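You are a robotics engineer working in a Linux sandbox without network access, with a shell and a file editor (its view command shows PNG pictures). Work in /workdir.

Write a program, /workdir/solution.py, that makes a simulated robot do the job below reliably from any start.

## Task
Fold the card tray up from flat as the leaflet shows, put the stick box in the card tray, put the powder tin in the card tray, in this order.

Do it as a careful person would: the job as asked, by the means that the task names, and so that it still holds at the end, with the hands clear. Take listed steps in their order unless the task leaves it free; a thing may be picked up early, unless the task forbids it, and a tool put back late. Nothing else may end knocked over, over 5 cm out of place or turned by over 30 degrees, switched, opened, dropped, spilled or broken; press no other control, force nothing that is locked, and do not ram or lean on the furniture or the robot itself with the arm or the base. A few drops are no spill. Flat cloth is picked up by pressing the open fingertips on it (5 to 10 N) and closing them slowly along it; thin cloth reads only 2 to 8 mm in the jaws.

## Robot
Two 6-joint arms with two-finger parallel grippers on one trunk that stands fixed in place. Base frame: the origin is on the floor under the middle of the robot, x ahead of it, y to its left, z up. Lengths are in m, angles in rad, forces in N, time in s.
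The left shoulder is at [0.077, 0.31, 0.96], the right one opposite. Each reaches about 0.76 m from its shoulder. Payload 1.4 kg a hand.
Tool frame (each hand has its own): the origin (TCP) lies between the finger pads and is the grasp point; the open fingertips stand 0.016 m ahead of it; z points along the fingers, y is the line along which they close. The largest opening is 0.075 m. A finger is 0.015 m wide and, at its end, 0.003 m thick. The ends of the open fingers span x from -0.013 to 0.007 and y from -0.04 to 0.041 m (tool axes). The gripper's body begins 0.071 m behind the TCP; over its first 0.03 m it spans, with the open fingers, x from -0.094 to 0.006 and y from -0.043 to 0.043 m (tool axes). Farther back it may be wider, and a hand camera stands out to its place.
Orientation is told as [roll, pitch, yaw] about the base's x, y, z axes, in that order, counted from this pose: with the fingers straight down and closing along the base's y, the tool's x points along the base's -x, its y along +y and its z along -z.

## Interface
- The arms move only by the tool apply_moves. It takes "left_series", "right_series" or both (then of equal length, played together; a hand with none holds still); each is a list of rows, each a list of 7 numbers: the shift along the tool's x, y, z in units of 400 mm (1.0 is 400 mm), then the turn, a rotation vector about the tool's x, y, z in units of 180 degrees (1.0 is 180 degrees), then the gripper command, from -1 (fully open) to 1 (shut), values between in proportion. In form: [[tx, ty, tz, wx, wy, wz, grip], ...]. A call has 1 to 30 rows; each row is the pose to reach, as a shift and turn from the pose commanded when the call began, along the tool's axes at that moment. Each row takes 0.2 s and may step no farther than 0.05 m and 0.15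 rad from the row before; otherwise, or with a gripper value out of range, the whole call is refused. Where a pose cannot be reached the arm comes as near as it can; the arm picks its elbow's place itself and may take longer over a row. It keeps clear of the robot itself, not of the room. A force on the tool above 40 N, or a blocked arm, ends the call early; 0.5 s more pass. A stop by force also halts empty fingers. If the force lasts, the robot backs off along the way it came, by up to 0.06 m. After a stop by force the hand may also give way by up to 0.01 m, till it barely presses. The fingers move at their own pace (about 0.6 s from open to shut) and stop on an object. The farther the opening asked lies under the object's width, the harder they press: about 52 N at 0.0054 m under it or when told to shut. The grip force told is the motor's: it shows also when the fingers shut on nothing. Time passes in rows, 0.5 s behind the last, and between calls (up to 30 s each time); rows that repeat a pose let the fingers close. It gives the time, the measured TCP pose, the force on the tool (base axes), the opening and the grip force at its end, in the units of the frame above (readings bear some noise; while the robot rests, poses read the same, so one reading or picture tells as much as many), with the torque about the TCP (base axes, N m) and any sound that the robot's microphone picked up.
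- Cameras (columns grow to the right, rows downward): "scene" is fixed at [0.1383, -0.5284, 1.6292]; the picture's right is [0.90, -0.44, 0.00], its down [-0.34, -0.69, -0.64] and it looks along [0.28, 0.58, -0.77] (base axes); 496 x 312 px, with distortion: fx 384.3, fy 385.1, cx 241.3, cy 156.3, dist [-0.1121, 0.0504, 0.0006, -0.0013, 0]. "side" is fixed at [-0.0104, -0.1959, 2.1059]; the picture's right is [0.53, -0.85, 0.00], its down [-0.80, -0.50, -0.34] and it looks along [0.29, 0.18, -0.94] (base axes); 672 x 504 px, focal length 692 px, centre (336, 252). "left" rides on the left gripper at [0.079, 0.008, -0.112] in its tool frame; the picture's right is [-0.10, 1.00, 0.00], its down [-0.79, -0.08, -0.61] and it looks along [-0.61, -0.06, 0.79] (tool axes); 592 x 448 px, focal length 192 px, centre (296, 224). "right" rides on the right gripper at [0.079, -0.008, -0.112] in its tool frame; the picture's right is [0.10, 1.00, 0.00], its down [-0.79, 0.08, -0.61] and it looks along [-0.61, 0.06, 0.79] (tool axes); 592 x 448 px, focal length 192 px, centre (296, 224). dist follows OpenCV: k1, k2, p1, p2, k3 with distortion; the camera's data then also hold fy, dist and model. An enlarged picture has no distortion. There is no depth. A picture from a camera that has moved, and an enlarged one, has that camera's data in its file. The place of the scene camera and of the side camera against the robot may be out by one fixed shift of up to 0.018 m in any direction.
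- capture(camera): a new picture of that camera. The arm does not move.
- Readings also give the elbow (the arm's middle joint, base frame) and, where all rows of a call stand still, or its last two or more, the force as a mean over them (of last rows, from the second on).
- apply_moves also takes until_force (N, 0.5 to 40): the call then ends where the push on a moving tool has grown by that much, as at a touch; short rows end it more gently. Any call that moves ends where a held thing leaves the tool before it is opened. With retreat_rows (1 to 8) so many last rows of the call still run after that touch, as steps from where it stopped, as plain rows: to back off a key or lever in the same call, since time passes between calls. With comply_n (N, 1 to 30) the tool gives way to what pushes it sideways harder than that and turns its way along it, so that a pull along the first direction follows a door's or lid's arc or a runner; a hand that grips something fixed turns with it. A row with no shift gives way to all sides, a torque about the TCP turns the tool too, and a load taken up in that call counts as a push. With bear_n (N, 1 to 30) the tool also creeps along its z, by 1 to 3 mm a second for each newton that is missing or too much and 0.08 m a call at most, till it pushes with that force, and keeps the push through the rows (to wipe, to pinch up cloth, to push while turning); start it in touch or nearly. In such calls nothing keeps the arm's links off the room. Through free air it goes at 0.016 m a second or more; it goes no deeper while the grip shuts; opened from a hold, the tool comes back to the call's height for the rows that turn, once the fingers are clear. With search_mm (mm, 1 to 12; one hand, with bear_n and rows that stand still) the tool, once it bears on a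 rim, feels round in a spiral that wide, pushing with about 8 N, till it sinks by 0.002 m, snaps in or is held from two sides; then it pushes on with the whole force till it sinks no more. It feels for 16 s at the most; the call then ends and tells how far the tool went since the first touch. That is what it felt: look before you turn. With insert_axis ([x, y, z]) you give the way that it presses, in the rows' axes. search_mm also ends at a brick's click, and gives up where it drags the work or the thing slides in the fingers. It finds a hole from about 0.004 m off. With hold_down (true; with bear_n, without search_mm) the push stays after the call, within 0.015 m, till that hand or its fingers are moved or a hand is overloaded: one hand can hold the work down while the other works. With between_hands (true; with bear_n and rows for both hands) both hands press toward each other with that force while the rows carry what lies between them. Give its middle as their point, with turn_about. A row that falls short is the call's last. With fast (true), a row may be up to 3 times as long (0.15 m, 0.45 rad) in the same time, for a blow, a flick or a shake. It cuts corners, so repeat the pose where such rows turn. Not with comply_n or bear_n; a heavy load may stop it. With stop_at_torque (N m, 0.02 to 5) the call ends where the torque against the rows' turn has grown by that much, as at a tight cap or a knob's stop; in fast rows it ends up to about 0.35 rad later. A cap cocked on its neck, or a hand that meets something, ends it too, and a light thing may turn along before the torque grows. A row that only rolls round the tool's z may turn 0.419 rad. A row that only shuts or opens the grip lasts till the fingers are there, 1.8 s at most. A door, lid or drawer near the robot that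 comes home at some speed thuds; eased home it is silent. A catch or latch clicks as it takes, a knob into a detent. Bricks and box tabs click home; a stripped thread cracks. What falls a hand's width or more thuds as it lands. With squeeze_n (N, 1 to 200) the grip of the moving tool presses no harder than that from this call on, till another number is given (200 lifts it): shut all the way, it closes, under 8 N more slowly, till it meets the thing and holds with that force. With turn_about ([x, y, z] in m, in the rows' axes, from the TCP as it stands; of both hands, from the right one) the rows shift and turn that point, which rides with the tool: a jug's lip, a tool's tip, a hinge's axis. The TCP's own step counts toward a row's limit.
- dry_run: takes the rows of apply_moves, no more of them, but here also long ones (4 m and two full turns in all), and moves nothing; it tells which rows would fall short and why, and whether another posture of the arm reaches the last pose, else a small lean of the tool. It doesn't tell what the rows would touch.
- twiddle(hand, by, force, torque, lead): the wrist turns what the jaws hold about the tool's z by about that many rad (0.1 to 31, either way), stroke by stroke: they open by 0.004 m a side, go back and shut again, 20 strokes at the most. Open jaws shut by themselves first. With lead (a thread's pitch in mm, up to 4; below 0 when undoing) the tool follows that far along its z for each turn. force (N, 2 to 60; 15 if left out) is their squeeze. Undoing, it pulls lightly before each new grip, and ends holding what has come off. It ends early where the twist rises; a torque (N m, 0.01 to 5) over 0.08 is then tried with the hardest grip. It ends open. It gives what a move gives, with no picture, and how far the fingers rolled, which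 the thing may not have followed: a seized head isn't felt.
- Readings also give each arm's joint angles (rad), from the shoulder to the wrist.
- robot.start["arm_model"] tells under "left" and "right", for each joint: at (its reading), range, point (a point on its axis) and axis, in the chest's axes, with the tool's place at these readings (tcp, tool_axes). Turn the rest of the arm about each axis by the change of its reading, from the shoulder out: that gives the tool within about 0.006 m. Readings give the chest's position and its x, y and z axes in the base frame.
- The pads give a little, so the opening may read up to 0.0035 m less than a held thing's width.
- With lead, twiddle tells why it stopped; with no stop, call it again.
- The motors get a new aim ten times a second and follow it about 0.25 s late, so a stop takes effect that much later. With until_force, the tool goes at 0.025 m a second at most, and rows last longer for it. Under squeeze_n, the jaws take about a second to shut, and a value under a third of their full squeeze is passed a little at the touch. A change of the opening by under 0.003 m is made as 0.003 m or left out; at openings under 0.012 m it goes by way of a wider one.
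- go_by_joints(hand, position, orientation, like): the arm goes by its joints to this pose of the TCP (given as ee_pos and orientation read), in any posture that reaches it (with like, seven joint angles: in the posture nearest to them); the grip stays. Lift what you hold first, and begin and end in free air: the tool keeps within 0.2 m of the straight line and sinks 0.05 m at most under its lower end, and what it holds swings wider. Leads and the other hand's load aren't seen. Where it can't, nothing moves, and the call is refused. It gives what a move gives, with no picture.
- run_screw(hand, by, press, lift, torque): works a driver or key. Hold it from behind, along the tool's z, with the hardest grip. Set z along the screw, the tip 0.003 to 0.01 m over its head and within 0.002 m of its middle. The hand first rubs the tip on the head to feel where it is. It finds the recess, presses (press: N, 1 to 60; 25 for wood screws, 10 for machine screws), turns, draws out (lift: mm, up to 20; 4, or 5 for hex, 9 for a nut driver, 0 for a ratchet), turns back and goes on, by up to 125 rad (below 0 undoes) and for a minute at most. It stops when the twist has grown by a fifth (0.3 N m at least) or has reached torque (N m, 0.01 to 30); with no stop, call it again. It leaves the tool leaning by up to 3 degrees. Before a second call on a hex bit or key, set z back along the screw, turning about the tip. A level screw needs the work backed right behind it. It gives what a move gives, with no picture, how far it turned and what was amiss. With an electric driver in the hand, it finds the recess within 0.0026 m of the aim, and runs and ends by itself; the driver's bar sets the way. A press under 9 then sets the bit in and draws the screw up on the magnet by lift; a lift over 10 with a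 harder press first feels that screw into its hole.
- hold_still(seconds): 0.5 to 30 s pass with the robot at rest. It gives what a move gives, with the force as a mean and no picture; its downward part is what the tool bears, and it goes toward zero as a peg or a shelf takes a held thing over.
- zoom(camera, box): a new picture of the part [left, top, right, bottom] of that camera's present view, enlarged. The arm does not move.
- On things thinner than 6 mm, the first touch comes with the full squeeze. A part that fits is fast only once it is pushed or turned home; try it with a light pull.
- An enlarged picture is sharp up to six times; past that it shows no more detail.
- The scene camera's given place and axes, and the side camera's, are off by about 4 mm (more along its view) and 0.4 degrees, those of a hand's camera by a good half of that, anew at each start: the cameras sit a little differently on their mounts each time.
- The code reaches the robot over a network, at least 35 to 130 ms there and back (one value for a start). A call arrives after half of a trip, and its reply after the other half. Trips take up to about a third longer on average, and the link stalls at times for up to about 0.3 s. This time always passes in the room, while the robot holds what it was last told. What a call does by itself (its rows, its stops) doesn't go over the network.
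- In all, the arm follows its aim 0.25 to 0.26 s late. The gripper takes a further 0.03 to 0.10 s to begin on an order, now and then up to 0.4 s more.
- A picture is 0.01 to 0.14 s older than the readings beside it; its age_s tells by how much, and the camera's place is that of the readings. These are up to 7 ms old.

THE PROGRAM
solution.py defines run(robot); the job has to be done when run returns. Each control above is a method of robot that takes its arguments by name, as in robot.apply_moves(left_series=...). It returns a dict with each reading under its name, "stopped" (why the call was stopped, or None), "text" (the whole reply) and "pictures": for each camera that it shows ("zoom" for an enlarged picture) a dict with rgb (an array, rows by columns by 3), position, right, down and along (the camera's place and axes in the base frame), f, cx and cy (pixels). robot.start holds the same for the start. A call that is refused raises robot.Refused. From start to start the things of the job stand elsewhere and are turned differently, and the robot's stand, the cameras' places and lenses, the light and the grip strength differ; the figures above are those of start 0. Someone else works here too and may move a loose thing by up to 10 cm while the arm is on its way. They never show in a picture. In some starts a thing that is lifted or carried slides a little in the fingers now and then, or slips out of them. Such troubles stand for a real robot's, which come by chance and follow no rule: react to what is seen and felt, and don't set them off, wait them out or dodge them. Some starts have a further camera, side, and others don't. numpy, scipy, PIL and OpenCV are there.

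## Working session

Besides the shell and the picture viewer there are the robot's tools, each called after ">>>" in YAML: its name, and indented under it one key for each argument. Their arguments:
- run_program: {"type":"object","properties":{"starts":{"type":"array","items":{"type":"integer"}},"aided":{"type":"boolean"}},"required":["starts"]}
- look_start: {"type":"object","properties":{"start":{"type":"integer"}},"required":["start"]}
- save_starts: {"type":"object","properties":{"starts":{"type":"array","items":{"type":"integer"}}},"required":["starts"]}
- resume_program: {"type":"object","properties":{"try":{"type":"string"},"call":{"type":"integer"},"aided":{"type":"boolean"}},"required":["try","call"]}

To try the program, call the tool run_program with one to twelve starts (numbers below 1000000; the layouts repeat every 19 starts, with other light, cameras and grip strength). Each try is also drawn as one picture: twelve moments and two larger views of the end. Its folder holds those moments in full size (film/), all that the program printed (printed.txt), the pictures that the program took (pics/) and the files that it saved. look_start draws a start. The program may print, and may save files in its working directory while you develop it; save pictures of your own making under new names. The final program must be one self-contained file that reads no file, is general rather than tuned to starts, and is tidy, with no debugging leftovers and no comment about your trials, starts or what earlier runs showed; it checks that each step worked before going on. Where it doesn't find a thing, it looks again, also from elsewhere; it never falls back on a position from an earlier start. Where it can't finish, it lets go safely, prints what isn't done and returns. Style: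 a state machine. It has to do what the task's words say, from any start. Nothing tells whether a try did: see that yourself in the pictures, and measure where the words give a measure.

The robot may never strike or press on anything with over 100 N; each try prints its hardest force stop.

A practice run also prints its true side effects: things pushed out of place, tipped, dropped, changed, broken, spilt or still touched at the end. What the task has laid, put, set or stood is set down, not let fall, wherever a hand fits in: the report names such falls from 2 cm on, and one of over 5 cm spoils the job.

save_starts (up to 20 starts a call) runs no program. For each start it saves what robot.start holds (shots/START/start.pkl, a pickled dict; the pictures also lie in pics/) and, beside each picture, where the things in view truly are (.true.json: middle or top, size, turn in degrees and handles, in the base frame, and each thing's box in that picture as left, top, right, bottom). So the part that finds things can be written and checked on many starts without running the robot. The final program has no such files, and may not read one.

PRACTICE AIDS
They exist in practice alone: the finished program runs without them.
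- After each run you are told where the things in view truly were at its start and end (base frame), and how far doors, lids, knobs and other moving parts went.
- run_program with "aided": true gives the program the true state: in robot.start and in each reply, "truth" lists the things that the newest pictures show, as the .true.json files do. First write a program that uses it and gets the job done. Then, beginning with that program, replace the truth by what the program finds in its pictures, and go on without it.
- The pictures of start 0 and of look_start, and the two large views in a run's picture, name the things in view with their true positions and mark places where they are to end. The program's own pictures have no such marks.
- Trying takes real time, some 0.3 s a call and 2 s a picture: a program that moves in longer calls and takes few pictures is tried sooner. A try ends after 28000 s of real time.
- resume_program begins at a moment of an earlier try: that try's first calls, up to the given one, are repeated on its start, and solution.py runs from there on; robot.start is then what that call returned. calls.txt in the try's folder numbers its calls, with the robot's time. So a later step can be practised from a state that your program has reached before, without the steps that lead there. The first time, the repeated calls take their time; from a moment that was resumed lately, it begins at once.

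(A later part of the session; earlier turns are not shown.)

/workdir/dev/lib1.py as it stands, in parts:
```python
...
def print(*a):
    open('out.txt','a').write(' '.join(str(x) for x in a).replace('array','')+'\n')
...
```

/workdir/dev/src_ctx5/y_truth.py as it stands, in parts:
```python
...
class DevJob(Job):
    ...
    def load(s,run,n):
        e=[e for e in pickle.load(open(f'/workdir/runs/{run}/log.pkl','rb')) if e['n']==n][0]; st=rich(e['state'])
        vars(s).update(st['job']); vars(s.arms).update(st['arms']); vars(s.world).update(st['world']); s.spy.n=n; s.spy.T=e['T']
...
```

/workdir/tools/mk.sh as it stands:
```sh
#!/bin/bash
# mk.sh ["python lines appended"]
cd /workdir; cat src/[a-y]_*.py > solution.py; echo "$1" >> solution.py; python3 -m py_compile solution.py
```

```bash
cd /workdir && tools/mk.sh "MAX_TROUBLE=4" && cat dev/x2.py && ls runs | tail -20 && wc -l src/*.py
```

```text
def main(j):
    j.survey(); world,hands,arms=j.world,j.hands,j.arms; rng=np.random.default_rng(int(1e4*world.tray.pos[0]))
    plans={sv:world.plan([s for s in lift_strokes(sv,5) if s.cost==0],WALL_PINS[-sv]) for sv in (1,-1)}
    sv=max(plans,key=lambda s:plans[s].score); plan=plans[sv]; hand=hands.begin(plan._replace(room=5)); say(sv,SPY.plan,round(plan.room)); out=sv*V
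    hinge=vec(plan.ways[0].at[0],-sv*FLOOR_V,0); rec=[]; Lg=2*FLOOR_V+WALL
    for k in range(40):
        p=dict(side=rng.choice([0,12,-10]),lean=rng.choice([3,5,8]),twist=rng.choice([-10,0,10]),style=rng.choice(list('ABC')),push=rng.choice([4,7,10]))
        hold=yawed(p['twist']*END[hand]*sv)@turn(V*END[hand]*math.radians(p['side']))@stance(90+90*END[hand],p['lean']*out)
        ways=catch_ways(hinge,out,Lg,hold,p['push'],28)[:10]
        room=world.postures(hand,stacked(ways[1:]),world.obstacles())[0].min()
        if room<0: continue
        hands.move(hand,[ways[1]._replace(at=ways[1].at+10*Z)])
        if k%3==0: j.eyes.expect(); j.eyes.look(hand)
        hands.move(hand,ways[1:4]); table=arms.held_up(hand); w=[x._replace(at=x.at+table) for x in ways]
        seq={'A':w[4:],'B':w[4:5]+w[8:],'C':w[4:6]+[w[6]._replace(force=-20*Z-9*out)]+w[7:]}[p['style']]
        hands.move(hand,seq); f=true_folds(SPY.T); pos,R=arms.pose(hand); g=arms.goal[hand]
        p.update(ok=f['wall',-sv]>3,a=f['wall',-sv],b=f['wall',sv],table=table[2],lag=1000*(pos-g.pos)@world.tray.rot*(1,sv,1),sv=sv,hand=hand); rec.append(p)
        hands.move(hand,[w[9]._replace(force=0*Z),ways[1]._replace(at=ways[1].at+14*Z)])
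        pickle.dump(rec,open('rec.pkl','wb'))
    say(len(rec),sum(p['ok'] for p in rec),status())
066_start1
067_start1
068_start0
068_start1
068_start12
068_start14
068_start5
068_start8
069_start1
069_start10
069_start11
069_start12
069_start17
069_start2
070_start13
070_start16
070_start18
070_start3
070_start7
070_start9
  336 src/a_geom.py
  451 src/c_plan.py
  426 src/d_sight.py
  404 src/e_job.py
  109 src/y_truth.py
 1726 total
```

```bash
cd /workdir && cat > /tmp/an.py <<'E'
import pickle, numpy as np, glob
R=[]
for f in sorted(glob.glob('runs/070_start*/rec.pkl')):
    r=pickle.load(open(f,'rb'))
    print(f,len(r))
    for x in r:
        x['run']=f.split('/')[1]
    R+=r
print(R[0])
for run in sorted(set(x['run'] for x in R)):
    print(run)
    for x in R:
        if x['run']==run:
            print('  ',{k:(np.round(v,3).tolist() if not isinstance(v,(str,bool)) else v) for k,v in x.items() if k!='run'})
E
python3 /tmp/an.py | cut -c1-220
```

```text
runs/070_start13/rec.pkl 40
runs/070_start16/rec.pkl 40
runs/070_start18/rec.pkl 40
runs/070_start9/rec.pkl 40
{'side': np.int64(12), 'lean': np.int64(5), 'twist': np.int64(0), 'style': np.str_('B'), 'push': np.int64(10), 'ok': True, 'a': 3.7, 'b': 0.8, 'table': np.float64(3.2003317004157816), 'lag': array([-5.04734552,  2.551062
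070_start13
   {'side': 12, 'lean': 5, 'twist': 0, 'style': np.str_('B'), 'push': 10, 'ok': True, 'a': 3.7, 'b': 0.8, 'table': 3.2, 'lag': [-5.047, 2.551, -5.945], 'sv': -1, 'hand': 'left'}
   {'side': 12, 'lean': 8, 'twist': -10, 'style': np.str_('C'), 'push': 4, 'ok': True, 'a': 4.7, 'b': 1.0, 'table': 3.908, 'lag': [-2.434, 1.886, -3.531], 'sv': -1, 'hand': 'left'}
   {'side': 12, 'lean': 3, 'twist': 10, 'style': np.str_('A'), 'push': 7, 'ok': False, 'a': -0.0, 'b': -0.0, 'table': 3.708, 'lag': [7.795, -54.004, 19.891], 'sv': -1, 'hand': 'left'}
   {'side': 0, 'lean': 3, 'twist': 0, 'style': np.str_('B'), 'push': 7, 'ok': True, 'a': 4.2, 'b': 0.7, 'table': 1.536, 'lag': [-1.733, 2.028, -4.345], 'sv': -1, 'hand': 'left'}
   {'side': -10, 'lean': 3, 'twist': -10, 'style': np.str_('B'), 'push': 10, 'ok': False, 'a': 0.1, 'b': -0.4, 'table': 2.127, 'lag': [10.187, -64.68, 23.866], 'sv': -1, 'hand': 'left'}
   {'side': 12, 'lean': 8, 'twist': 10, 'style': np.str_('B'), 'push': 7, 'ok': False, 'a': 0.1, 'b': -0.4, 'table': 3.914, 'lag': [8.307, -52.243, 24.656], 'sv': -1, 'hand': 'left'}
   {'side': 0, 'lean': 8, 'twist': -10, 'style': np.str_('A'), 'push': 7, 'ok': True, 'a': 4.3, 'b': 0.8, 'table': 1.447, 'lag': [-2.171, 2.697, -3.721], 'sv': -1, 'hand': 'left'}
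   {'side': 12, 'lean': 3, 'twist': 0, 'style': np.str_('A'), 'push': 7, 'ok': True, 'a': 4.2, 'b': 0.8, 'table': 3.695, 'lag': [-2.88, 1.176, -4.794], 'sv': -1, 'hand': 'left'}
   {'side': -10, 'lean': 5, 'twist': -10, 'style': np.str_('A'), 'push': 10, 'ok': False, 'a': 0.1, 'b': -0.3, 'table': 2.303, 'lag': [8.927, -61.301, 24.064], 'sv': -1, 'hand': 'left'}
   {'side': 0, 'lean': 5, 'twist': 10, 'style': np.str_('A'), 'push': 7, 'ok': True, 'a': 4.1, 'b': 0.7, 'table': 1.536, 'lag': [-1.766, 2.781, -4.905], 'sv': -1, 'hand': 'left'}
   {'side': 12, 'lean': 3, 'twist': 0, 'style': np.str_('C'), 'push': 4, 'ok': True, 'a': 4.5, 'b': 1.1, 'table': 3.324, 'lag': [-0.624, 1.522, -2.096], 'sv': -1, 'hand': 'left'}
   {'side': 12, 'lean': 5, 'twist': 10, 'style': np.str_('C'), 'push': 7, 'ok': False, 'a': -0.0, 'b': 0.2, 'table': 3.435, 'lag': [3.891, -56.837, 24.147], 'sv': -1, 'hand': 'left'}
   {'side': 0, 'lean': 8, 'twist': 10, 'style': np.str_('A'), 'push': 10, 'ok': True, 'a': 4.2, 'b': 0.5, 'table': 1.837, 'lag': [-3.841, 2.774, -5.613], 'sv': -1, 'hand': 'left'}
   {'side': 0, 'lean': 8, 'twist': 10, 'style': np.str_('A'), 'push': 7, 'ok': True, 'a': 4.4, 'b': 0.9, 'table': 1.837, 'lag': [-1.896, 1.306, -4.654], 'sv': -1, 'hand': 'left'}
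   {'side': 0, 'lean': 3, 'twist': -10, 'style': np.str_('C'), 'push': 7, 'ok': True, 'a': 4.3, 'b': 0.9, 'table': 1.129, 'lag': [-2.672, 2.614, -4.185], 'sv': -1, 'hand': 'left'}
   {'side': 0, 'lean': 5, 'twist': 0, 'style': np.str_('C'), 'push': 10, 'ok': True, 'a': 4.7, 'b': 0.8, 'table': 1.444, 'lag': [-4.027, 2.518, -3.673], 'sv': -1, 'hand': 'left'}
   {'side': 12, 'lean': 5, 'twist': -10, 'style': np.str_('A'), 'push': 7, 'ok': True, 'a': 4.4, 'b': 1.0, 'table': 3.521, 'lag': [-2.544, 2.903, -4.559], 'sv': -1, 'hand': 'left'}
   {'side': 12, 'lean': 3, 'twist': 10, 'style': np.str_('C'), 'push': 7, 'ok': False, 'a': 0.1, 'b': -0.2, 'table': 3.67, 'lag': [10.189, -54.434, 22.754], 'sv': -1, 'hand': 'left'}
   {'side': 12, 'lean': 5, 'twist': 10, 'style': np.str_('C'), 'push': 10, 'ok': False, 'a': -0.0, 'b': 0.1, 'table': 3.159, 'lag': [6.174, -79.934, 39.513], 'sv': -1, 'hand': 'left'}
   {'side': 0, 'lean': 8, 'twist': 10, 'style': np.str_('B'), 'push': 4, 'ok': True, 'a': 4.7, 'b': 1.0, 'table': 1.23, 'lag': [-2.027, 1.5, -2.115], 'sv': -1, 'hand': 'left'}
   {'side': 0, 'lean': 8, 'twist': 0, 'style': np.str_('C'), 'push': 7, 'ok': True, 'a': 4.6, 'b': 0.8, 'table': 1.285, 'lag': [-2.147, 1.808, -4.1], 'sv': -1, 'hand': 'left'}
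   {'side': 12, 'lean': 8, 'twist': -10, 'style': np.str_('B'), 'push': 10, 'ok': True, 'a': 4.2, 'b': 0.8, 'table': 4.128, 'lag': [-4.61, 3.972, -5.374], 'sv': -1, 'hand': 'left'}
   {'side': 0, 'lean': 5, 'twist': 10, 'style': np.str_('C'), 'push': 7, 'ok': True, 'a': 4.6, 'b': 0.9, 'table': 1.783, 'lag': [-3.041, 1.516, -3.718], 'sv': -1, 'hand': 'left'}
   {'side': 0, 'lean': 5, 'twist': -10, 'style': np.str_('A'), 'push': 7, 'ok': True, 'a': 4.8, 'b': 0.9, 'table': 1.871, 'lag': [-2.869, 2.744, -3.427], 'sv': -1, 'hand': 'left'}
   {'side': -10, 'lean': 5, 'twist': 0, 'style': np.str_('A'), 'push': 4, 'ok': True, 'a': 4.6, 'b': 1.0, 'table': 1.876, 'lag': [-3.315, 0.054, -2.276], 'sv': -1, 'hand': 'left'}
   {'side': 0, 'lean': 3, 'twist': 0, 'style': np.str_('B'), 'push': 10, 'ok': True, 'a': 4.2, 'b': 1.2, 'table': 1.294, 'lag': [-3.366, 1.421, -4.235], 'sv': -1, 'hand': 'left'}
   {'side': -10, 'lean': 5, 'twist': 0, 'style': np.str_('B'), 'push': 4, 'ok': True, 'a': 5.0, 'b': 1.1, 'table': 2.276, 'lag': [-4.437, -1.235, -1.576], 'sv': -1, 'hand': 'left'}
   {'side': 0, 'lean': 8, 'twist': -10, 'style': np.str_('A'), 'push': 4, 'ok': True, 'a': 4.8, 'b': 1.0, 'table': 1.856, 'lag': [-2.858, 3.23, -2.924], 'sv': -1, 'hand': 'left'}
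   {'side': 0, 'lean': 5, 'twist': 10, 'style': np.str_('B'), 'push': 7, 'ok': True, 'a': 4.8, 'b': 0.9, 'table': 1.908, 'lag': [-2.452, 2.77, -2.82], 'sv': -1, 'hand': 'left'}
   {'side': 0, 'lean': 5, 'twist': -10, 'style': np.str_('C'), 'push': 10, 'ok': True, 'a': 3.9, 'b': 1.0, 'table': 1.793, 'lag': [-4.85, 3.838, -6.476], 'sv': -1, 'hand': 'left'}
   {'side': -10, 'lean': 5, 'twist': 10, 'style': np.str_('C'), 'push': 7, 'ok': True, 'a': 4.8, 'b': 0.9, 'table': 2.172, 'lag': [-3.076, 1.386, -2.642], 'sv': -1, 'hand': 'left'}
   {'side': -10, 'lean': 8, 'twist': 0, 'style': np.str_('B'), 'push': 7, 'ok': False, 'a': -0.0, 'b': 0.5, 'table': 1.594, 'lag': [5.47, -44.535, 18.819], 'sv': -1, 'hand': 'left'}
   {'side': 12, 'lean': 3, 'twist': 0, 'style': np.str_('C'), 'push': 10, 'ok': True, 'a': 4.9, 'b': 1.2, 'table': 3.911, 'lag': [-3.205, 1.882, -2.485], 'sv': -1, 'hand': 'left'}
   {'side': 0, 'lean': 8, 'twist': 0, 'style': np.str_('C'), 'push': 4, 'ok': True, 'a': 5.1, 'b': 1.1, 'table': 2.227, 'lag': [-1.698, 0.653, -2.14], 'sv': -1, 'hand': 'left'}
   {'side': 12, 'lean': 8, 'twist': 10, 'style': np.str_('B'), 'push': 4, 'ok': False, 'a': 0.0, 'b': -0.1, 'table': 4.435, 'lag': [5.651, -32.989, 15.798], 'sv': -1, 'hand': 'left'}
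   {'side': 12, 'lean': 8, 'twist': 0, 'style': np.str_('C'), 'push': 10, 'ok': False, 'a': 0.0, 'b': -0.1, 'table': 4.268, 'lag': [9.485, -78.251, 44.604], 'sv': -1, 'hand': 'left'}
   {'side': 12, 'lean': 5, 'twist': 0, 'style': np.str_('C'), 'push': 10, 'ok': False, 'a': -0.0, 'b': 0.0, 'table': 4.794, 'lag': [11.889, -76.492, 47.974], 'sv': -1, 'hand': 'left'}
   {'side': 0, 'lean': 8, 'twist': -10, 'style': np.str_('A'), 'push': 7, 'ok': True, 'a': 4.2, 'b': 0.7, 'table': 2.626, 'lag': [-2.265, 2.868, -4.396], 'sv': -1, 'hand': 'left'}
   {'side': 0, 'lean': 3, 'twist': 0, 'style': np.str_('A'), 'push': 7, 'ok': True, 'a': 4.2, 'b': 0.9, 'table': 2.633, 'lag': [-2.309, 1.594, -4.415], 'sv': -1, 'hand': 'left'}
   {'side': 0, 'lean': 3, 'twist': -10, 'style': np.str_('B'), 'push': 10, 'ok': True, 'a': 3.7, 'b': 1.5, 'table': 1.52, 'lag': [-5.027, 3.304, -5.685], 'sv': -1, 'hand': 'left'}
070_start16
   {'side': 0, 'lean': 8, 'twist': 10, 'style': np.str_('A'), 'push': 7, 'ok': True, 'a': 5.2, 'b': 1.3, 'table': 1.666, 'lag': [2.079, 1.608, -1.52], 'sv': 1, 'hand': 'left'}
   {'side': 0, 'lean': 3, 'twist': 0, 'style': np.str_('C'), 'push': 10, 'ok': True, 'a': 5.4, 'b': 1.0, 'table': 1.14, 'lag': [-1.793, -0.138, -1.737], 'sv': 1, 'hand': 'left'}
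   {'side': 12, 'lean': 3, 'twist': 0, 'style': np.str_('A'), 'push': 7, 'ok': False, 'a': -0.0, 'b': -0.1, 'table': 2.6, 'lag': [-12.025, -48.732, -2.49], 'sv': 1, 'hand': 'left'}
   {'side': -10, 'lean': 8, 'twist': -10, 'style': np.str_('A'), 'push': 10, 'ok': False, 'a': -0.0, 'b': -0.1, 'table': 2.014, 'lag': [-8.359, -62.264, 9.525], 'sv': 1, 'hand': 'left'}
   {'side': -10, 'lean': 5, 'twist': 10, 'style': np.str_('C'), 'push': 7, 'ok': True, 'a': 4.5, 'b': 0.9, 'table': 1.516, 'lag': [2.66, -0.645, -3.274], 'sv': 1, 'hand': 'left'}
   {'side': -10, 'lean': 8, 'twist': 0, 'style': np.str_('A'), 'push': 10, 'ok': True, 'a': 5.6, 'b': 1.2, 'table': 1.989, 'lag': [1.421, -2.032, -0.864], 'sv': 1, 'hand': 'left'}
   {'side': -10, 'lean': 5, 'twist': 10, 'style': np.str_('B'), 'push': 4, 'ok': True, 'a': 5.3, 'b': 1.1, 'table': 1.18, 'lag': [1.273, 1.723, -1.277], 'sv': 1, 'hand': 'left'}
   {'side': 0, 'lean': 5, 'twist': 0, 'style': np.str_('B'), 'push': 4, 'ok': True, 'a': 5.5, 'b': 1.2, 'table': 0.589, 'lag': [1.017, 1.282, -0.864], 'sv': 1, 'hand': 'left'}
   {'side': 0, 'lean': 8, 'twist': 0, 'style': np.str_('A'), 'push': 4, 'ok': True, 'a': 5.6, 'b': 1.3, 'table': 0.846, 'lag': [1.823, 1.158, -2.103], 'sv': 1, 'hand': 'left'}
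   {'side': 0, 'lean': 3, 'twist': 0, 'style': np.str_('C'), 'push': 10, 'ok': True, 'a': 6.1, 'b': 1.5, 'table': 0.785, 'lag': [1.463, 1.793, -0.659], 'sv': 1, 'hand': 'left'}
   {'side': 0, 'lean': 3, 'twist': 0, 'style': np.str_('B'), 'push': 4, 'ok': True, 'a': 5.2, 'b': 1.1, 'table': 0.485, 'lag': [0.204, -0.11, -1.105], 'sv': 1, 'hand': 'left'}
   {'side': 12, 'lean': 5, 'twist': -10, 'style': np.str_('C'), 'push': 7, 'ok': True, 'a': 6.6, 'b': 1.7, 'table': 2.665, 'lag': [-0.288, 1.683, 2.278], 'sv': 1, 'hand': 'left'}
   {'side': -10, 'lean': 3, 'twist': -10, 'style': np.str_('C'), 'push': 7, 'ok': True, 'a': 5.2, 'b': 1.5, 'table': 1.273, 'lag': [2.499, 3.91, -1.771], 'sv': 1, 'hand': 'left'}
   {'side': 12, 'lean': 8, 'twist': 10, 'style': np.str_('A'), 'push': 10, 'ok': False, 'a': -0.0, 'b': -0.0, 'table': 3.297, 'lag': [-16.143, -68.268, 4.234], 'sv': 1, 'hand': 'left'}
   {'side': 0, 'lean': 8, 'twist': -10, 'style': np.str_('C'), 'push': 7, 'ok': True, 'a': 5.3, 'b': 1.2, 'table': 1.289, 'lag': [0.181, 3.154, -1.472], 'sv': 1, 'hand': 'left'}
   {'side': 12, 'lean': 8, 'twist': 0, 'style': np.str_('B'), 'push': 4, 'ok': True, 'a': 5.7, 'b': 1.3, 'table': 3.823, 'lag': [0.876, -1.127, -0.96], 'sv': 1, 'hand': 'left'}
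   {'side': 12, 'lean': 8, 'twist': -10, 'style': np.str_('C'), 'push': 4, 'ok': True, 'a': 5.6, 'b': 1.3, 'table': 3.712, 'lag': [-0.391, 0.912, -1.023], 'sv': 1, 'hand': 'left'}
   {'side': 12, 'lean': 5, 'twist': 0, 'style': np.str_('C'), 'push': 4, 'ok': True, 'a': 5.0, 'b': 1.2, 'table': 3.456, 'lag': [-0.718, -0.526, -1.425], 'sv': 1, 'hand': 'left'}
   {'side': 12, 'lean': 3, 'twist': 10, 'style': np.str_('B'), 'push': 7, 'ok': False, 'a': -0.0, 'b': -0.0, 'table': 2.943, 'lag': [-12.753, -43.145, -1.53], 'sv': 1, 'hand': 'left'}
   {'side': 0, 'lean': 5, 'twist': -10, 'style': np.str_('A'), 'push': 4, 'ok': True, 'a': 5.0, 'b': 1.1, 'table': 1.268, 'lag': [0.704, 0.79, -1.943], 'sv': 1, 'hand': 'left'}
   {'side': 0, 'lean': 8, 'twist': 0, 'style': np.str_('A'), 'push': 4, 'ok': True, 'a': 5.2, 'b': 1.1, 'table': 1.256, 'lag': [1.961, -0.873, -2.091], 'sv': 1, 'hand': 'left'}
   {'side': 0, 'lean': 8, 'twist': 10, 'style': np.str_('B'), 'push': 10, 'ok': True, 'a': 5.9, 'b': 1.3, 'table': 0.922, 'lag': [1.331, 2.753, -0.939], 'sv': 1, 'hand': 'left'}
   {'side': -10, 'lean': 8, 'twist': 0, 'style': np.str_('C'), 'push': 10, 'ok': True, 'a': 5.6, 'b': 1.4, 'table': 1.563, 'lag': [1.721, 2.143, -1.21], 'sv': 1, 'hand': 'left'}
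   {'side': -10, 'lean': 8, 'twist': 10, 'style': np.str_('A'), 'push': 10, 'ok': True, 'a': 5.5, 'b': 1.6, 'table': 1.761, 'lag': [2.668, 1.959, -2.166], 'sv': 1, 'hand': 'left'}
   {'side': 12, 'lean': 3, 'twist': -10, 'style': np.str_('A'), 'push': 4, 'ok': True, 'a': 5.9, 'b': 1.4, 'table': 2.921, 'lag': [0.894, 0.908, -0.136], 'sv': 1, 'hand': 'left'}
   {'side': -10, 'lean': 5, 'twist': -10, 'style': np.str_('A'), 'push': 7, 'ok': True, 'a': 5.2, 'b': 1.5, 'table': 1.869, 'lag': [1.398, 1.815, -2.342], 'sv': 1, 'hand': 'left'}
   {'side': 12, 'lean': 5, 'twist': 10, 'style': np.str_('C'), 'push': 7, 'ok': False, 'a': -0.0, 'b': -0.0, 'table': 2.704, 'lag': [-12.17, -48.855, -1.353], 'sv': 1, 'hand': 'left'}
   {'side': 0, 'lean': 3, 'twist': 10, 'style': np.str_('B'), 'push': 4, 'ok': True, 'a': 5.4, 'b': 1.2, 'table': 1.211, 'lag': [0.022, 1.225, -0.618], 'sv': 1, 'hand': 'left'}
   {'side': 0, 'lean': 5, 'twist': 0, 'style': np.str_('C'), 'push': 4, 'ok': True, 'a': 5.5, 'b': 1.2, 'table': 1.011, 'lag': [1.17, 0.744, -1.161], 'sv': 1, 'hand': 'left'}
   {'side': 12, 'lean': 5, 'twist': 0, 'style': np.str_('B'), 'push': 7, 'ok': True, 'a': 6.1, 'b': 1.6, 'table': 2.983, 'lag': [1.025, 1.585, 0.446], 'sv': 1, 'hand': 'left'}
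   {'side': 12, 'lean': 3, 'twist': 0, 'style': np.str_('C'), 'push': 4, 'ok': True, 'a': 5.2, 'b': 1.3, 'table': 3.677, 'lag': [-0.145, 0.136, -0.684], 'sv': 1, 'hand': 'left'}
   {'side': -10, 'lean': 8, 'twist': -10, 'style': np.str_('A'), 'push': 10, 'ok': True, 'a': 5.6, 'b': 2.2, 'table': 2.829, 'lag': [1.384, 2.368, -0.936], 'sv': 1, 'hand': 'left'}
   {'side': -10, 'lean': 5, 'twist': -10, 'style': np.str_('B'), 'push': 7, 'ok': True, 'a': 5.2, 'b': 1.5, 'table': 2.698, 'lag': [2.964, 2.046, -1.769], 'sv': 1, 'hand': 'left'}
   {'side': 12, 'lean': 5, 'twist': -10, 'style': np.str_('A'), 'push': 7, 'ok': True, 'a': 6.2, 'b': 1.5, 'table': 2.929, 'lag': [1.36, 1.38, 0.761], 'sv': 1, 'hand': 'left'}
   {'side': -10, 'lean': 3, 'twist': 10, 'style': np.str_('B'), 'push': 7, 'ok': True, 'a': 5.5, 'b': 1.1, 'table': 1.554, 'lag': [1.721, 0.326, -1.0], 'sv': 1, 'hand': 'left'}
   {'side': 0, 'lean': 8, 'twist': -10, 'style': np.str_('A'), 'push': 7, 'ok': True, 'a': 5.7, 'b': 1.3, 'table': 0.984, 'lag': [2.346, 1.368, -0.044], 'sv': 1, 'hand': 'left'}
   {'side': -10, 'lean': 5, 'twist': 0, 'style': np.str_('B'), 'push': 7, 'ok': True, 'a': 4.6, 'b': 1.5, 'table': 1.787, 'lag': [3.658, 1.458, -1.522], 'sv': 1, 'hand': 'left'}
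   {'side': 0, 'lean': 3, 'twist': 10, 'style': np.str_('A'), 'push': 10, 'ok': True, 'a': 6.2, 'b': 1.4, 'table': 0.81, 'lag': [1.712, 2.399, 0.608], 'sv': 1, 'hand': 'left'}
   {'side': 0, 'lean': 5, 'twist': -10, 'style': np.str_('C'), 'push': 4, 'ok': True, 'a': 5.7, 'b': 1.3, 'table': 1.053, 'lag': [1.35, 1.838, -0.457], 'sv': 1, 'hand': 'left'}
   {'side': 12, 'lean': 3, 'twist': 10, 'style': np.str_('A'), 'push': 4, 'ok': False, 'a': 0.0, 'b': -0.1, 'table': 3.104, 'lag': [-5.042, -21.804, 0.097], 'sv': 1, 'hand': 'left'}
070_start18
   {'side': 0, 'lean': 8, 'twist': 10, 'style': np.str_('A'), 'push': 10, 'ok': True, 'a': 4.5, 'b': 0.8, 'table': 1.754, 'lag': [-3.516, 2.038, -3.643], 'sv': -1, 'hand': 'left'}
   {'side': 12, 'lean': 5, 'twist': -10, 'style': np.str_('B'), 'push': 4, 'ok': True, 'a': 4.9, 'b': 1.0, 'table': 3.76, 'lag': [-1.78, 1.366, -2.862], 'sv': -1, 'hand': 'left'}
   {'side': 12, 'lean': 3, 'twist': 10, 'style': np.str_('A'), 'push': 10, 'ok': False, 'a': 0.1, 'b': -0.3, 'table': 3.685, 'lag': [2.53, -80.619, 36.254], 'sv': -1, 'hand': 'left'}
   {'side': -10, 'lean': 5, 'twist': -10, 'style': np.str_('A'), 'push': 10, 'ok': False, 'a': 0.1, 'b': -0.3, 'table': 2.435, 'lag': [11.038, -71.797, 35.472], 'sv': -1, 'hand': 'left'}
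   {'side': -10, 'lean': 8, 'twist': 10, 'style': np.str_('B'), 'push': 10, 'ok': True, 'a': 4.5, 'b': 0.8, 'table': 3.369, 'lag': [-2.081, 0.968, -3.514], 'sv': -1, 'hand': 'left'}
   {'side': 0, 'lean': 3, 'twist': -10, 'style': np.str_('A'), 'push': 7, 'ok': True, 'a': 4.6, 'b': 1.0, 'table': 2.111, 'lag': [-0.82, 0.887, -3.625], 'sv': -1, 'hand': 'left'}
   {'side': -10, 'lean': 3, 'twist': -10, 'style': np.str_('A'), 'push': 7, 'ok': False, 'a': 0.0, 'b': -0.1, 'table': 2.097, 'lag': [7.595, -48.154, 20.263], 'sv': -1, 'hand': 'left'}
   {'side': -10, 'lean': 5, 'twist': 10, 'style': np.str_('B'), 'push': 4, 'ok': True, 'a': 4.4, 'b': 0.9, 'table': 2.548, 'lag': [0.099, 1.098, -2.889], 'sv': -1, 'hand': 'left'}
   {'side': 0, 'lean': 8, 'twist': 0, 'style': np.str_('C'), 'push': 10, 'ok': True, 'a': 4.7, 'b': 0.7, 'table': 2.167, 'lag': [-0.648, 2.336, -3.709], 'sv': -1, 'hand': 'left'}
   {'side': 0, 'lean': 3, 'twist': 0, 'style': np.str_('C'), 'push': 4, 'ok': True, 'a': 4.9, 'b': 1.0, 'table': 1.345, 'lag': [-0.236, 0.762, -1.312], 'sv': -1, 'hand': 'left'}
   {'side': 12, 'lean': 5, 'twist': -10, 'style': np.str_('A'), 'push': 10, 'ok': True, 'a': 4.2, 'b': 1.0, 'table': 4.545, 'lag': [-0.599, 3.642, -5.245], 'sv': -1, 'hand': 'left'}
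   {'side': 0, 'lean': 3, 'twist': -10, 'style': np.str_('C'), 'push': 4, 'ok': True, 'a': 5.0, 'b': 1.0, 'table': 2.02, 'lag': [-1.13, 1.801, -1.909], 'sv': -1, 'hand': 'left'}
   {'side': 0, 'lean': 3, 'twist': 0, 'style': np.str_('C'), 'push': 4, 'ok': True, 'a': 4.8, 'b': 1.0, 'table': 2.366, 'lag': [-1.498, 0.7, -2.916], 'sv': -1, 'hand': 'left'}
   {'side': 12, 'lean': 8, 'twist': -10, 'style': np.str_('A'), 'push': 4, 'ok': True, 'a': 5.5, 'b': 1.2, 'table': 4.796, 'lag': [1.093, 1.858, -0.676], 'sv': -1, 'hand': 'left'}
   {'side': 12, 'lean': 3, 'twist': 0, 'style': np.str_('B'), 'push': 4, 'ok': False, 'a': -0.0, 'b': 1.0, 'table': 4.286, 'lag': [-1.279, -27.518, 11.96], 'sv': -1, 'hand': 'left'}
   {'side': -10, 'lean': 3, 'twist': 0, 'style': np.str_('B'), 'push': 10, 'ok': True, 'a': 4.4, 'b': 1.0, 'table': 2.732, 'lag': [-2.249, 2.064, -3.522], 'sv': -1, 'hand': 'left'}
   {'side': 12, 'lean': 8, 'twist': -10, 'style': np.str_('C'), 'push': 7, 'ok': True, 'a': 4.5, 'b': 0.8, 'table': 4.356, 'lag': [-0.463, 1.767, -3.882], 'sv': -1, 'hand': 'left'}
   {'side': -10, 'lean': 8, 'twist': -10, 'style': np.str_('C'), 'push': 4, 'ok': False, 'a': -0.0, 'b': -0.0, 'table': 2.742, 'lag': [4.149, -33.412, 14.783], 'sv': -1, 'hand': 'left'}
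   {'side': 12, 'lean': 8, 'twist': 0, 'style': np.str_('C'), 'push': 7, 'ok': False, 'a': 0.0, 'b': -0.1, 'table': 5.883, 'lag': [-0.935, -55.221, 27.368], 'sv': -1, 'hand': 'left'}
   {'side': 0, 'lean': 8, 'twist': -10, 'style': np.str_('A'), 'push': 7, 'ok': True, 'a': 4.5, 'b': 0.9, 'table': 2.864, 'lag': [-0.863, 0.996, -3.031], 'sv': -1, 'hand': 'left'}
   {'side': -10, 'lean': 5, 'twist': -10, 'style': np.str_('C'), 'push': 7, 'ok': False, 'a': 0.0, 'b': -0.2, 'table': 3.39, 'lag': [5.414, -54.215, 27.701], 'sv': -1, 'hand': 'left'}
   {'side': 12, 'lean': 5, 'twist': 0, 'style': np.str_('B'), 'push': 7, 'ok': False, 'a': -0.0, 'b': -0.0, 'table': 4.565, 'lag': [-2.625, -54.003, 24.826], 'sv': -1, 'hand': 'left'}
   {'side': -10, 'lean': 8, 'twist': 10, 'style': np.str_('B'), 'push': 4, 'ok': True, 'a': 4.7, 'b': 1.0, 'table': 2.561, 'lag': [-0.142, 1.313, -1.836], 'sv': -1, 'hand': 'left'}
   {'side': 0, 'lean': 8, 'twist': 0, 'style': np.str_('C'), 'push': 10, 'ok': True, 'a': 4.3, 'b': 0.7, 'table': 1.796, 'lag': [-0.195, 3.022, -4.555], 'sv': -1, 'hand': 'left'}
   {'side': 0, 'lean': 5, 'twist': -10, 'style': np.str_('A'), 'push': 10, 'ok': True, 'a': 4.4, 'b': 1.1, 'table': 2.35, 'lag': [-0.143, 4.487, -4.671], 'sv': -1, 'hand': 'left'}
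   {'side': 12, 'lean': 8, 'twist': -10, 'style': np.str_('A'), 'push': 10, 'ok': True, 'a': 4.5, 'b': 0.8, 'table': 5.485, 'lag': [-0.406, 3.78, -4.817], 'sv': -1, 'hand': 'left'}
   {'side': 12, 'lean': 8, 'twist': 10, 'style': np.str_('A'), 'push': 7, 'ok': False, 'a': -0.0, 'b': -0.0, 'table': 4.928, 'lag': [-4.562, -60.572, 30.005], 'sv': -1, 'hand': 'left'}
   {'side': 0, 'lean': 3, 'twist': 10, 'style': np.str_('A'), 'push': 10, 'ok': True, 'a': 4.2, 'b': 0.4, 'table': 2.544, 'lag': [1.181, 3.023, -4.593], 'sv': -1, 'hand': 'left'}
   {'side': 12, 'lean': 3, 'twist': 10, 'style': np.str_('C'), 'push': 10, 'ok': False, 'a': 0.1, 'b': -0.4, 'table': 5.208, 'lag': [-2.014, -83.747, 37.544], 'sv': -1, 'hand': 'left'}
   {'side': 0, 'lean': 5, 'twist': -10, 'style': np.str_('C'), 'push': 10, 'ok': True, 'a': 4.6, 'b': 0.7, 'table': 2.374, 'lag': [-0.327, 4.227, -3.788], 'sv': -1, 'hand': 'left'}
   {'side': -10, 'lean': 3, 'twist': 0, 'style': np.str_('B'), 'push': 4, 'ok': False, 'a': -0.0, 'b': 0.9, 'table': 3.251, 'lag': [-0.182, -24.598, 11.118], 'sv': -1, 'hand': 'left'}
   {'side': 0, 'lean': 8, 'twist': 10, 'style': np.str_('C'), 'push': 4, 'ok': True, 'a': 4.9, 'b': 1.0, 'table': 3.625, 'lag': [-0.726, 1.247, -2.69], 'sv': -1, 'hand': 'left'}
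   {'side': 0, 'lean': 8, 'twist': 10, 'style': np.str_('A'), 'push': 10, 'ok': True, 'a': 4.2, 'b': 0.8, 'table': 3.025, 'lag': [0.065, 3.187, -5.447], 'sv': -1, 'hand': 'left'}
   {'side': 12, 'lean': 3, 'twist': 0, 'style': np.str_('A'), 'push': 7, 'ok': True, 'a': 4.7, 'b': 1.1, 'table': 4.81, 'lag': [-1.144, 1.362, -3.075], 'sv': -1, 'hand': 'left'}
   {'side': 12, 'lean': 8, 'twist': 0, 'style': np.str_('B'), 'push': 4, 'ok': False, 'a': -0.0, 'b': 0.8, 'table': 4.661, 'lag': [-1.311, -31.4, 13.778], 'sv': -1, 'hand': 'left'}
   {'side': 12, 'lean': 3, 'twist': 0, 'style': np.str_('C'), 'push': 4, 'ok': False, 'a': -0.0, 'b': 0.7, 'table': 4.41, 'lag': [-3.466, -25.676, 12.335], 'sv': -1, 'hand': 'left'}
   {'side': -10, 'lean': 8, 'twist': 0, 'style': np.str_('B'), 'push': 4, 'ok': False, 'a': -0.0, 'b': 0.6, 'table': 2.005, 'lag': [0.223, -32.581, 15.355], 'sv': -1, 'hand': 'left'}
   {'side': 0, 'lean': 3, 'twist': 0, 'style': np.str_('A'), 'push': 4, 'ok': True, 'a': 4.7, 'b': 0.9, 'table': 1.423, 'lag': [0.635, 1.292, -2.232], 'sv': -1, 'hand': 'left'}
   {'side': -10, 'lean': 8, 'twist': -10, 'style': np.str_('A'), 'push': 10, 'ok': False, 'a': -0.0, 'b': -0.0, 'table': 2.228, 'lag': [9.627, -78.927, 43.684], 'sv': -1, 'hand': 'left'}
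   {'side': 0, 'lean': 8, 'twist': -10, 'style': np.str_('A'), 'push': 7, 'ok': True, 'a': 4.3, 'b': 0.8, 'table': 2.534, 'lag': [-0.218, 3.42, -3.916], 'sv': -1, 'hand': 'left'}
070_start9
   {'side': -10, 'lean': 5, 'twist': -10, 'style': np.str_('B'), 'push': 4, 'ok': False, 'a': -0.0, 'b': -0.0, 'table': 2.683, 'lag': [-3.38, -31.128, 11.677], 'sv': -1, 'hand': 'right'}
   {'side': -10, 'lean': 3, 'twist': -10, 'style': np.str_('B'), 'push': 7, 'ok': False, 'a': -0.0, 'b': -0.0, 'table': 3.124, 'lag': [-8.063, -51.932, 19.449], 'sv': -1, 'hand': 'right'}
   {'side': -10, 'lean': 5, 'twist': 10, 'style': np.str_('C'), 'push': 4, 'ok': True, 'a': 4.9, 'b': 1.0, 'table': 3.552, 'lag': [0.848, 1.135, -1.842], 'sv': -1, 'hand': 'right'}
   {'side': -10, 'lean': 5, 'twist': -10, 'style': np.str_('A'), 'push': 7, 'ok': False, 'a': 0.2, 'b': -0.6, 'table': 2.209, 'lag': [-9.653, -50.622, 20.151], 'sv': -1, 'hand': 'right'}
   {'side': 12, 'lean': 5, 'twist': 0, 'style': np.str_('C'), 'push': 7, 'ok': False, 'a': 0.1, 'b': -0.5, 'table': 4.088, 'lag': [-1.991, -54.518, 22.162], 'sv': -1, 'hand': 'right'}
   {'side': 0, 'lean': 8, 'twist': -10, 'style': np.str_('A'), 'push': 4, 'ok': True, 'a': 5.2, 'b': 1.2, 'table': 2.417, 'lag': [0.061, -2.544, -0.483], 'sv': -1, 'hand': 'right'}
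   {'side': 0, 'lean': 8, 'twist': 10, 'style': np.str_('A'), 'push': 10, 'ok': True, 'a': 4.5, 'b': 1.0, 'table': 3.431, 'lag': [0.34, 3.576, -5.183], 'sv': -1, 'hand': 'right'}
   {'side': 12, 'lean': 3, 'twist': 10, 'style': np.str_('B'), 'push': 4, 'ok': False, 'a': -0.0, 'b': -0.0, 'table': 4.915, 'lag': [-0.189, -33.173, 10.827], 'sv': -1, 'hand': 'right'}
   {'side': 0, 'lean': 5, 'twist': 10, 'style': np.str_('C'), 'push': 4, 'ok': True, 'a': 4.7, 'b': 0.9, 'table': 3.08, 'lag': [0.191, 1.343, -2.983], 'sv': -1, 'hand': 'right'}
   {'side': 0, 'lean': 8, 'twist': -10, 'style': np.str_('C'), 'push': 4, 'ok': True, 'a': 4.8, 'b': 1.0, 'table': 3.022, 'lag': [-0.541, 3.273, -3.302], 'sv': -1, 'hand': 'right'}
   {'side': -10, 'lean': 3, 'twist': 10, 'style': np.str_('B'), 'push': 4, 'ok': True, 'a': 5.3, 'b': 1.1, 'table': 3.981, 'lag': [1.166, 1.727, -1.317], 'sv': -1, 'hand': 'right'}
   {'side': 0, 'lean': 8, 'twist': -10, 'style': np.str_('B'), 'push': 7, 'ok': True, 'a': 4.7, 'b': 0.9, 'table': 3.022, 'lag': [-0.075, 4.05, -3.892], 'sv': -1, 'hand': 'right'}
   {'side': 12, 'lean': 3, 'twist': -10, 'style': np.str_('C'), 'push': 4, 'ok': True, 'a': 5.2, 'b': 1.1, 'table': 5.544, 'lag': [-0.639, 1.706, -1.975], 'sv': -1, 'hand': 'right'}
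   {'side': -10, 'lean': 5, 'twist': -10, 'style': np.str_('A'), 'push': 10, 'ok': False, 'a': 0.0, 'b': 0.7, 'table': 3.127, 'lag': [-8.404, -71.692, 38.398], 'sv': -1, 'hand': 'right'}
   {'side': 12, 'lean': 5, 'twist': -10, 'style': np.str_('C'), 'push': 7, 'ok': True, 'a': 4.7, 'b': 0.9, 'table': 5.408, 'lag': [-0.627, 1.19, -3.377], 'sv': -1, 'hand': 'right'}
   {'side': 12, 'lean': 8, 'twist': 0, 'style': np.str_('B'), 'push': 10, 'ok': False, 'a': -0.0, 'b': 0.1, 'table': 5.166, 'lag': [4.096, -81.122, 43.012], 'sv': -1, 'hand': 'right'}
   {'side': 12, 'lean': 5, 'twist': 10, 'style': np.str_('A'), 'push': 4, 'ok': False, 'a': 0.0, 'b': -0.1, 'table': 4.546, 'lag': [1.218, -34.168, 12.584], 'sv': -1, 'hand': 'right'}
   {'side': 12, 'lean': 5, 'twist': 0, 'style': np.str_('A'), 'push': 10, 'ok': False, 'a': -0.0, 'b': 0.1, 'table': 4.566, 'lag': [1.304, -80.486, 41.862], 'sv': -1, 'hand': 'right'}
   {'side': 12, 'lean': 5, 'twist': -10, 'style': np.str_('C'), 'push': 4, 'ok': True, 'a': 4.6, 'b': 0.9, 'table': 6.045, 'lag': [0.553, 2.573, -3.105], 'sv': -1, 'hand': 'right'}
   {'side': -10, 'lean': 3, 'twist': -10, 'style': np.str_('C'), 'push': 10, 'ok': False, 'a': -0.0, 'b': 1.0, 'table': 3.745, 'lag': [-7.799, -74.79, 40.878], 'sv': -1, 'hand': 'right'}
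   {'side': 0, 'lean': 5, 'twist': 0, 'style': np.str_('B'), 'push': 4, 'ok': True, 'a': 4.9, 'b': 1.0, 'table': 3.453, 'lag': [-0.126, 0.964, -2.891], 'sv': -1, 'hand': 'right'}
   {'side': 0, 'lean': 5, 'twist': 0, 'style': np.str_('C'), 'push': 10, 'ok': True, 'a': 4.2, 'b': 0.9, 'table': 2.48, 'lag': [-0.48, 3.667, -5.544], 'sv': -1, 'hand': 'right'}
   {'side': 0, 'lean': 8, 'twist': -10, 'style': np.str_('A'), 'push': 4, 'ok': True, 'a': 4.9, 'b': 1.0, 'table': 2.59, 'lag': [-1.266, 2.715, -2.801], 'sv': -1, 'hand': 'right'}
   {'side': -10, 'lean': 3, 'twist': 0, 'style': np.str_('A'), 'push': 7, 'ok': True, 'a': 4.6, 'b': 1.0, 'table': 3.23, 'lag': [2.918, 2.298, -2.998], 'sv': -1, 'hand': 'right'}
   {'side': 12, 'lean': 3, 'twist': 10, 'style': np.str_('A'), 'push': 10, 'ok': False, 'a': 0.1, 'b': -0.3, 'table': 4.657, 'lag': [1.427, -83.252, 34.36], 'sv': -1, 'hand': 'right'}
   {'side': -10, 'lean': 5, 'twist': -10, 'style': np.str_('A'), 'push': 10, 'ok': False, 'a': 0.1, 'b': -0.3, 'table': 2.665, 'lag': [-6.949, -75.34, 37.381], 'sv': -1, 'hand': 'right'}
   {'side': 0, 'lean': 3, 'twist': 10, 'style': np.str_('B'), 'push': 10, 'ok': True, 'a': 3.8, 'b': 0.4, 'table': 2.129, 'lag': [-0.133, 4.675, -5.962], 'sv': -1, 'hand': 'right'}
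   {'side': 12, 'lean': 5, 'twist': 10, 'style': np.str_('C'), 'push': 10, 'ok': False, 'a': 0.1, 'b': -0.4, 'table': 4.626, 'lag': [0.839, -82.534, 36.972], 'sv': -1, 'hand': 'right'}
   {'side': -10, 'lean': 8, 'twist': 10, 'style': np.str_('B'), 'push': 7, 'ok': True, 'a': 4.7, 'b': 1.0, 'table': 3.167, 'lag': [0.03, 3.091, -2.984], 'sv': -1, 'hand': 'right'}
   {'side': 12, 'lean': 3, 'twist': 10, 'style': np.str_('B'), 'push': 4, 'ok': False, 'a': -0.0, 'b': -0.0, 'table': 4.772, 'lag': [1.274, -33.716, 11.001], 'sv': -1, 'hand': 'right'}
   {'side': 0, 'lean': 5, 'twist': 10, 'style': np.str_('C'), 'push': 10, 'ok': True, 'a': 4.3, 'b': 0.6, 'table': 3.097, 'lag': [-0.336, 3.877, -4.648], 'sv': -1, 'hand': 'right'}
   {'side': 12, 'lean': 5, 'twist': 0, 'style': np.str_('A'), 'push': 4, 'ok': False, 'a': -0.0, 'b': 0.9, 'table': 5.539, 'lag': [0.976, -29.254, 10.589], 'sv': -1, 'hand': 'right'}
   {'side': 12, 'lean': 8, 'twist': -10, 'style': np.str_('C'), 'push': 7, 'ok': True, 'a': 4.6, 'b': 0.8, 'table': 5.658, 'lag': [0.386, 3.777, -4.507], 'sv': -1, 'hand': 'right'}
   {'side': 0, 'lean': 8, 'twist': 10, 'style': np.str_('C'), 'push': 10, 'ok': True, 'a': 4.4, 'b': 0.6, 'table': 3.022, 'lag': [-0.776, 3.635, -5.013], 'sv': -1, 'hand': 'right'}
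   {'side': -10, 'lean': 5, 'twist': -10, 'style': np.str_('C'), 'push': 4, 'ok': False, 'a': -0.0, 'b': 0.2, 'table': 3.104, 'lag': [-1.304, -30.218, 13.364], 'sv': -1, 'hand': 'right'}
   {'side': 0, 'lean': 5, 'twist': 0, 'style': np.str_('B'), 'push': 10, 'ok': True, 'a': 4.3, 'b': 0.6, 'table': 3.014, 'lag': [-0.278, 3.605, -4.368], 'sv': -1, 'hand': 'right'}
   {'side': -10, 'lean': 3, 'twist': 10, 'style': np.str_('C'), 'push': 7, 'ok': True, 'a': 4.9, 'b': 0.9, 'table': 3.711, 'lag': [2.502, 2.575, -2.733], 'sv': -1, 'hand': 'right'}
   {'side': 12, 'lean': 8, 'twist': -10, 'style': np.str_('C'), 'push': 4, 'ok': True, 'a': 5.0, 'b': 1.1, 'table': 5.276, 'lag': [-0.713, 2.33, -2.494], 'sv': -1, 'hand': 'right'}
   {'side': 0, 'lean': 8, 'twist': 0, 'style': np.str_('A'), 'push': 4, 'ok': True, 'a': 5.1, 'b': 1.1, 'table': 2.927, 'lag': [0.014, 0.618, -1.803], 'sv': -1, 'hand': 'right'}
   {'side': -10, 'lean': 8, 'twist': -10, 'style': np.str_('B'), 'push': 7, 'ok': False, 'a': 0.0, 'b': 0.8, 'table': 3.2, 'lag': [-5.007, -52.564, 25.108], 'sv': -1, 'hand': 'right'}
```

```bash
cd /workdir && cat > /tmp/an.py <<'E'
import pickle, numpy as np, glob
R=[]
for f in sorted(glob.glob('runs/070_start*/rec.pkl')):
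    R+=pickle.load(open(f,'rb'))
for s in (-10,0,12):
    print(s,[ '%d/%d'%(sum(x['ok'] for x in R if x['side']==s and x['twist']==t),sum(1 for x in R if x['side']==s and x['twist']==t)) for t in (-10,0,10)])
E
python3 /tmp/an.py; tail -15 runs/070_start3/out.txt | cut -c1-250; tail -15 runs/070_start7/out.txt | cut -c1-250
```

```text
-10 ['4/20', '7/10', '12/12']
0 ['21/21', '22/22', '19/19']
12 ['17/17', '9/21', '0/18']
~~^^^^^^^^^^^^^^^^
 File "solution.py", line 1667, in <lambda>
 old=getattr(cls,name); g=lambda s,*a,**k:f(old,s,*a,**k); g.__name__=name; setattr(cls,name,g)
 ~^^^^^^^^^^^^^^
 File "solution.py", line 1710, in _
 if not(SLOW and SPY.state.startswith(SLOW) and len(ways)>3): return old(s,h,ways,**o)
 ~~~^^^^^^^^^^^^^^
 File "solution.py", line 1234, in move
 arms.play(hand, rows)
 ~~~~~~~~~^^^^^^^^^^^^
 File "solution.py", line 252, in play
 raise Trouble(f'the {hand} arm stopped short: {reply["stopped"] or "out of reach"}')
<run_path>.Trouble: the left arm stopped short: stopped in row 3 (right hand): the force on the tool passed its limit at 58 N (the readings are from after the stop) (forearm on the other arm); the commanded pose is now the measured one

END 28 sim 51 real 66 cpu 12
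 ~~~~~~~~~~^^^^^^^^^^^^^^^^
 File "solution.py", line 1667, in <lambda>
 old=getattr(cls,name); g=lambda s,*a,**k:f(old,s,*a,**k); g.__name__=name; setattr(cls,name,g)
 ~^^^^^^^^^^^^^^
 File "solution.py", line 1710, in _
 if not(SLOW and SPY.state.startswith(SLOW) and len(ways)>3): return old(s,h,ways,**o)
 ~~~^^^^^^^^^^^^^^
 File "solution.py", line 1234, in move
 arms.play(hand, rows)
 ~~~~~~~~~^^^^^^^^^^^^
 File "solution.py", line 238, in play
 raise Trouble(f'the {hand} arm does not reach that far')
<run_path>.Trouble: the left arm does not reach that far

END 34 sim 74 real 97 cpu 28
```

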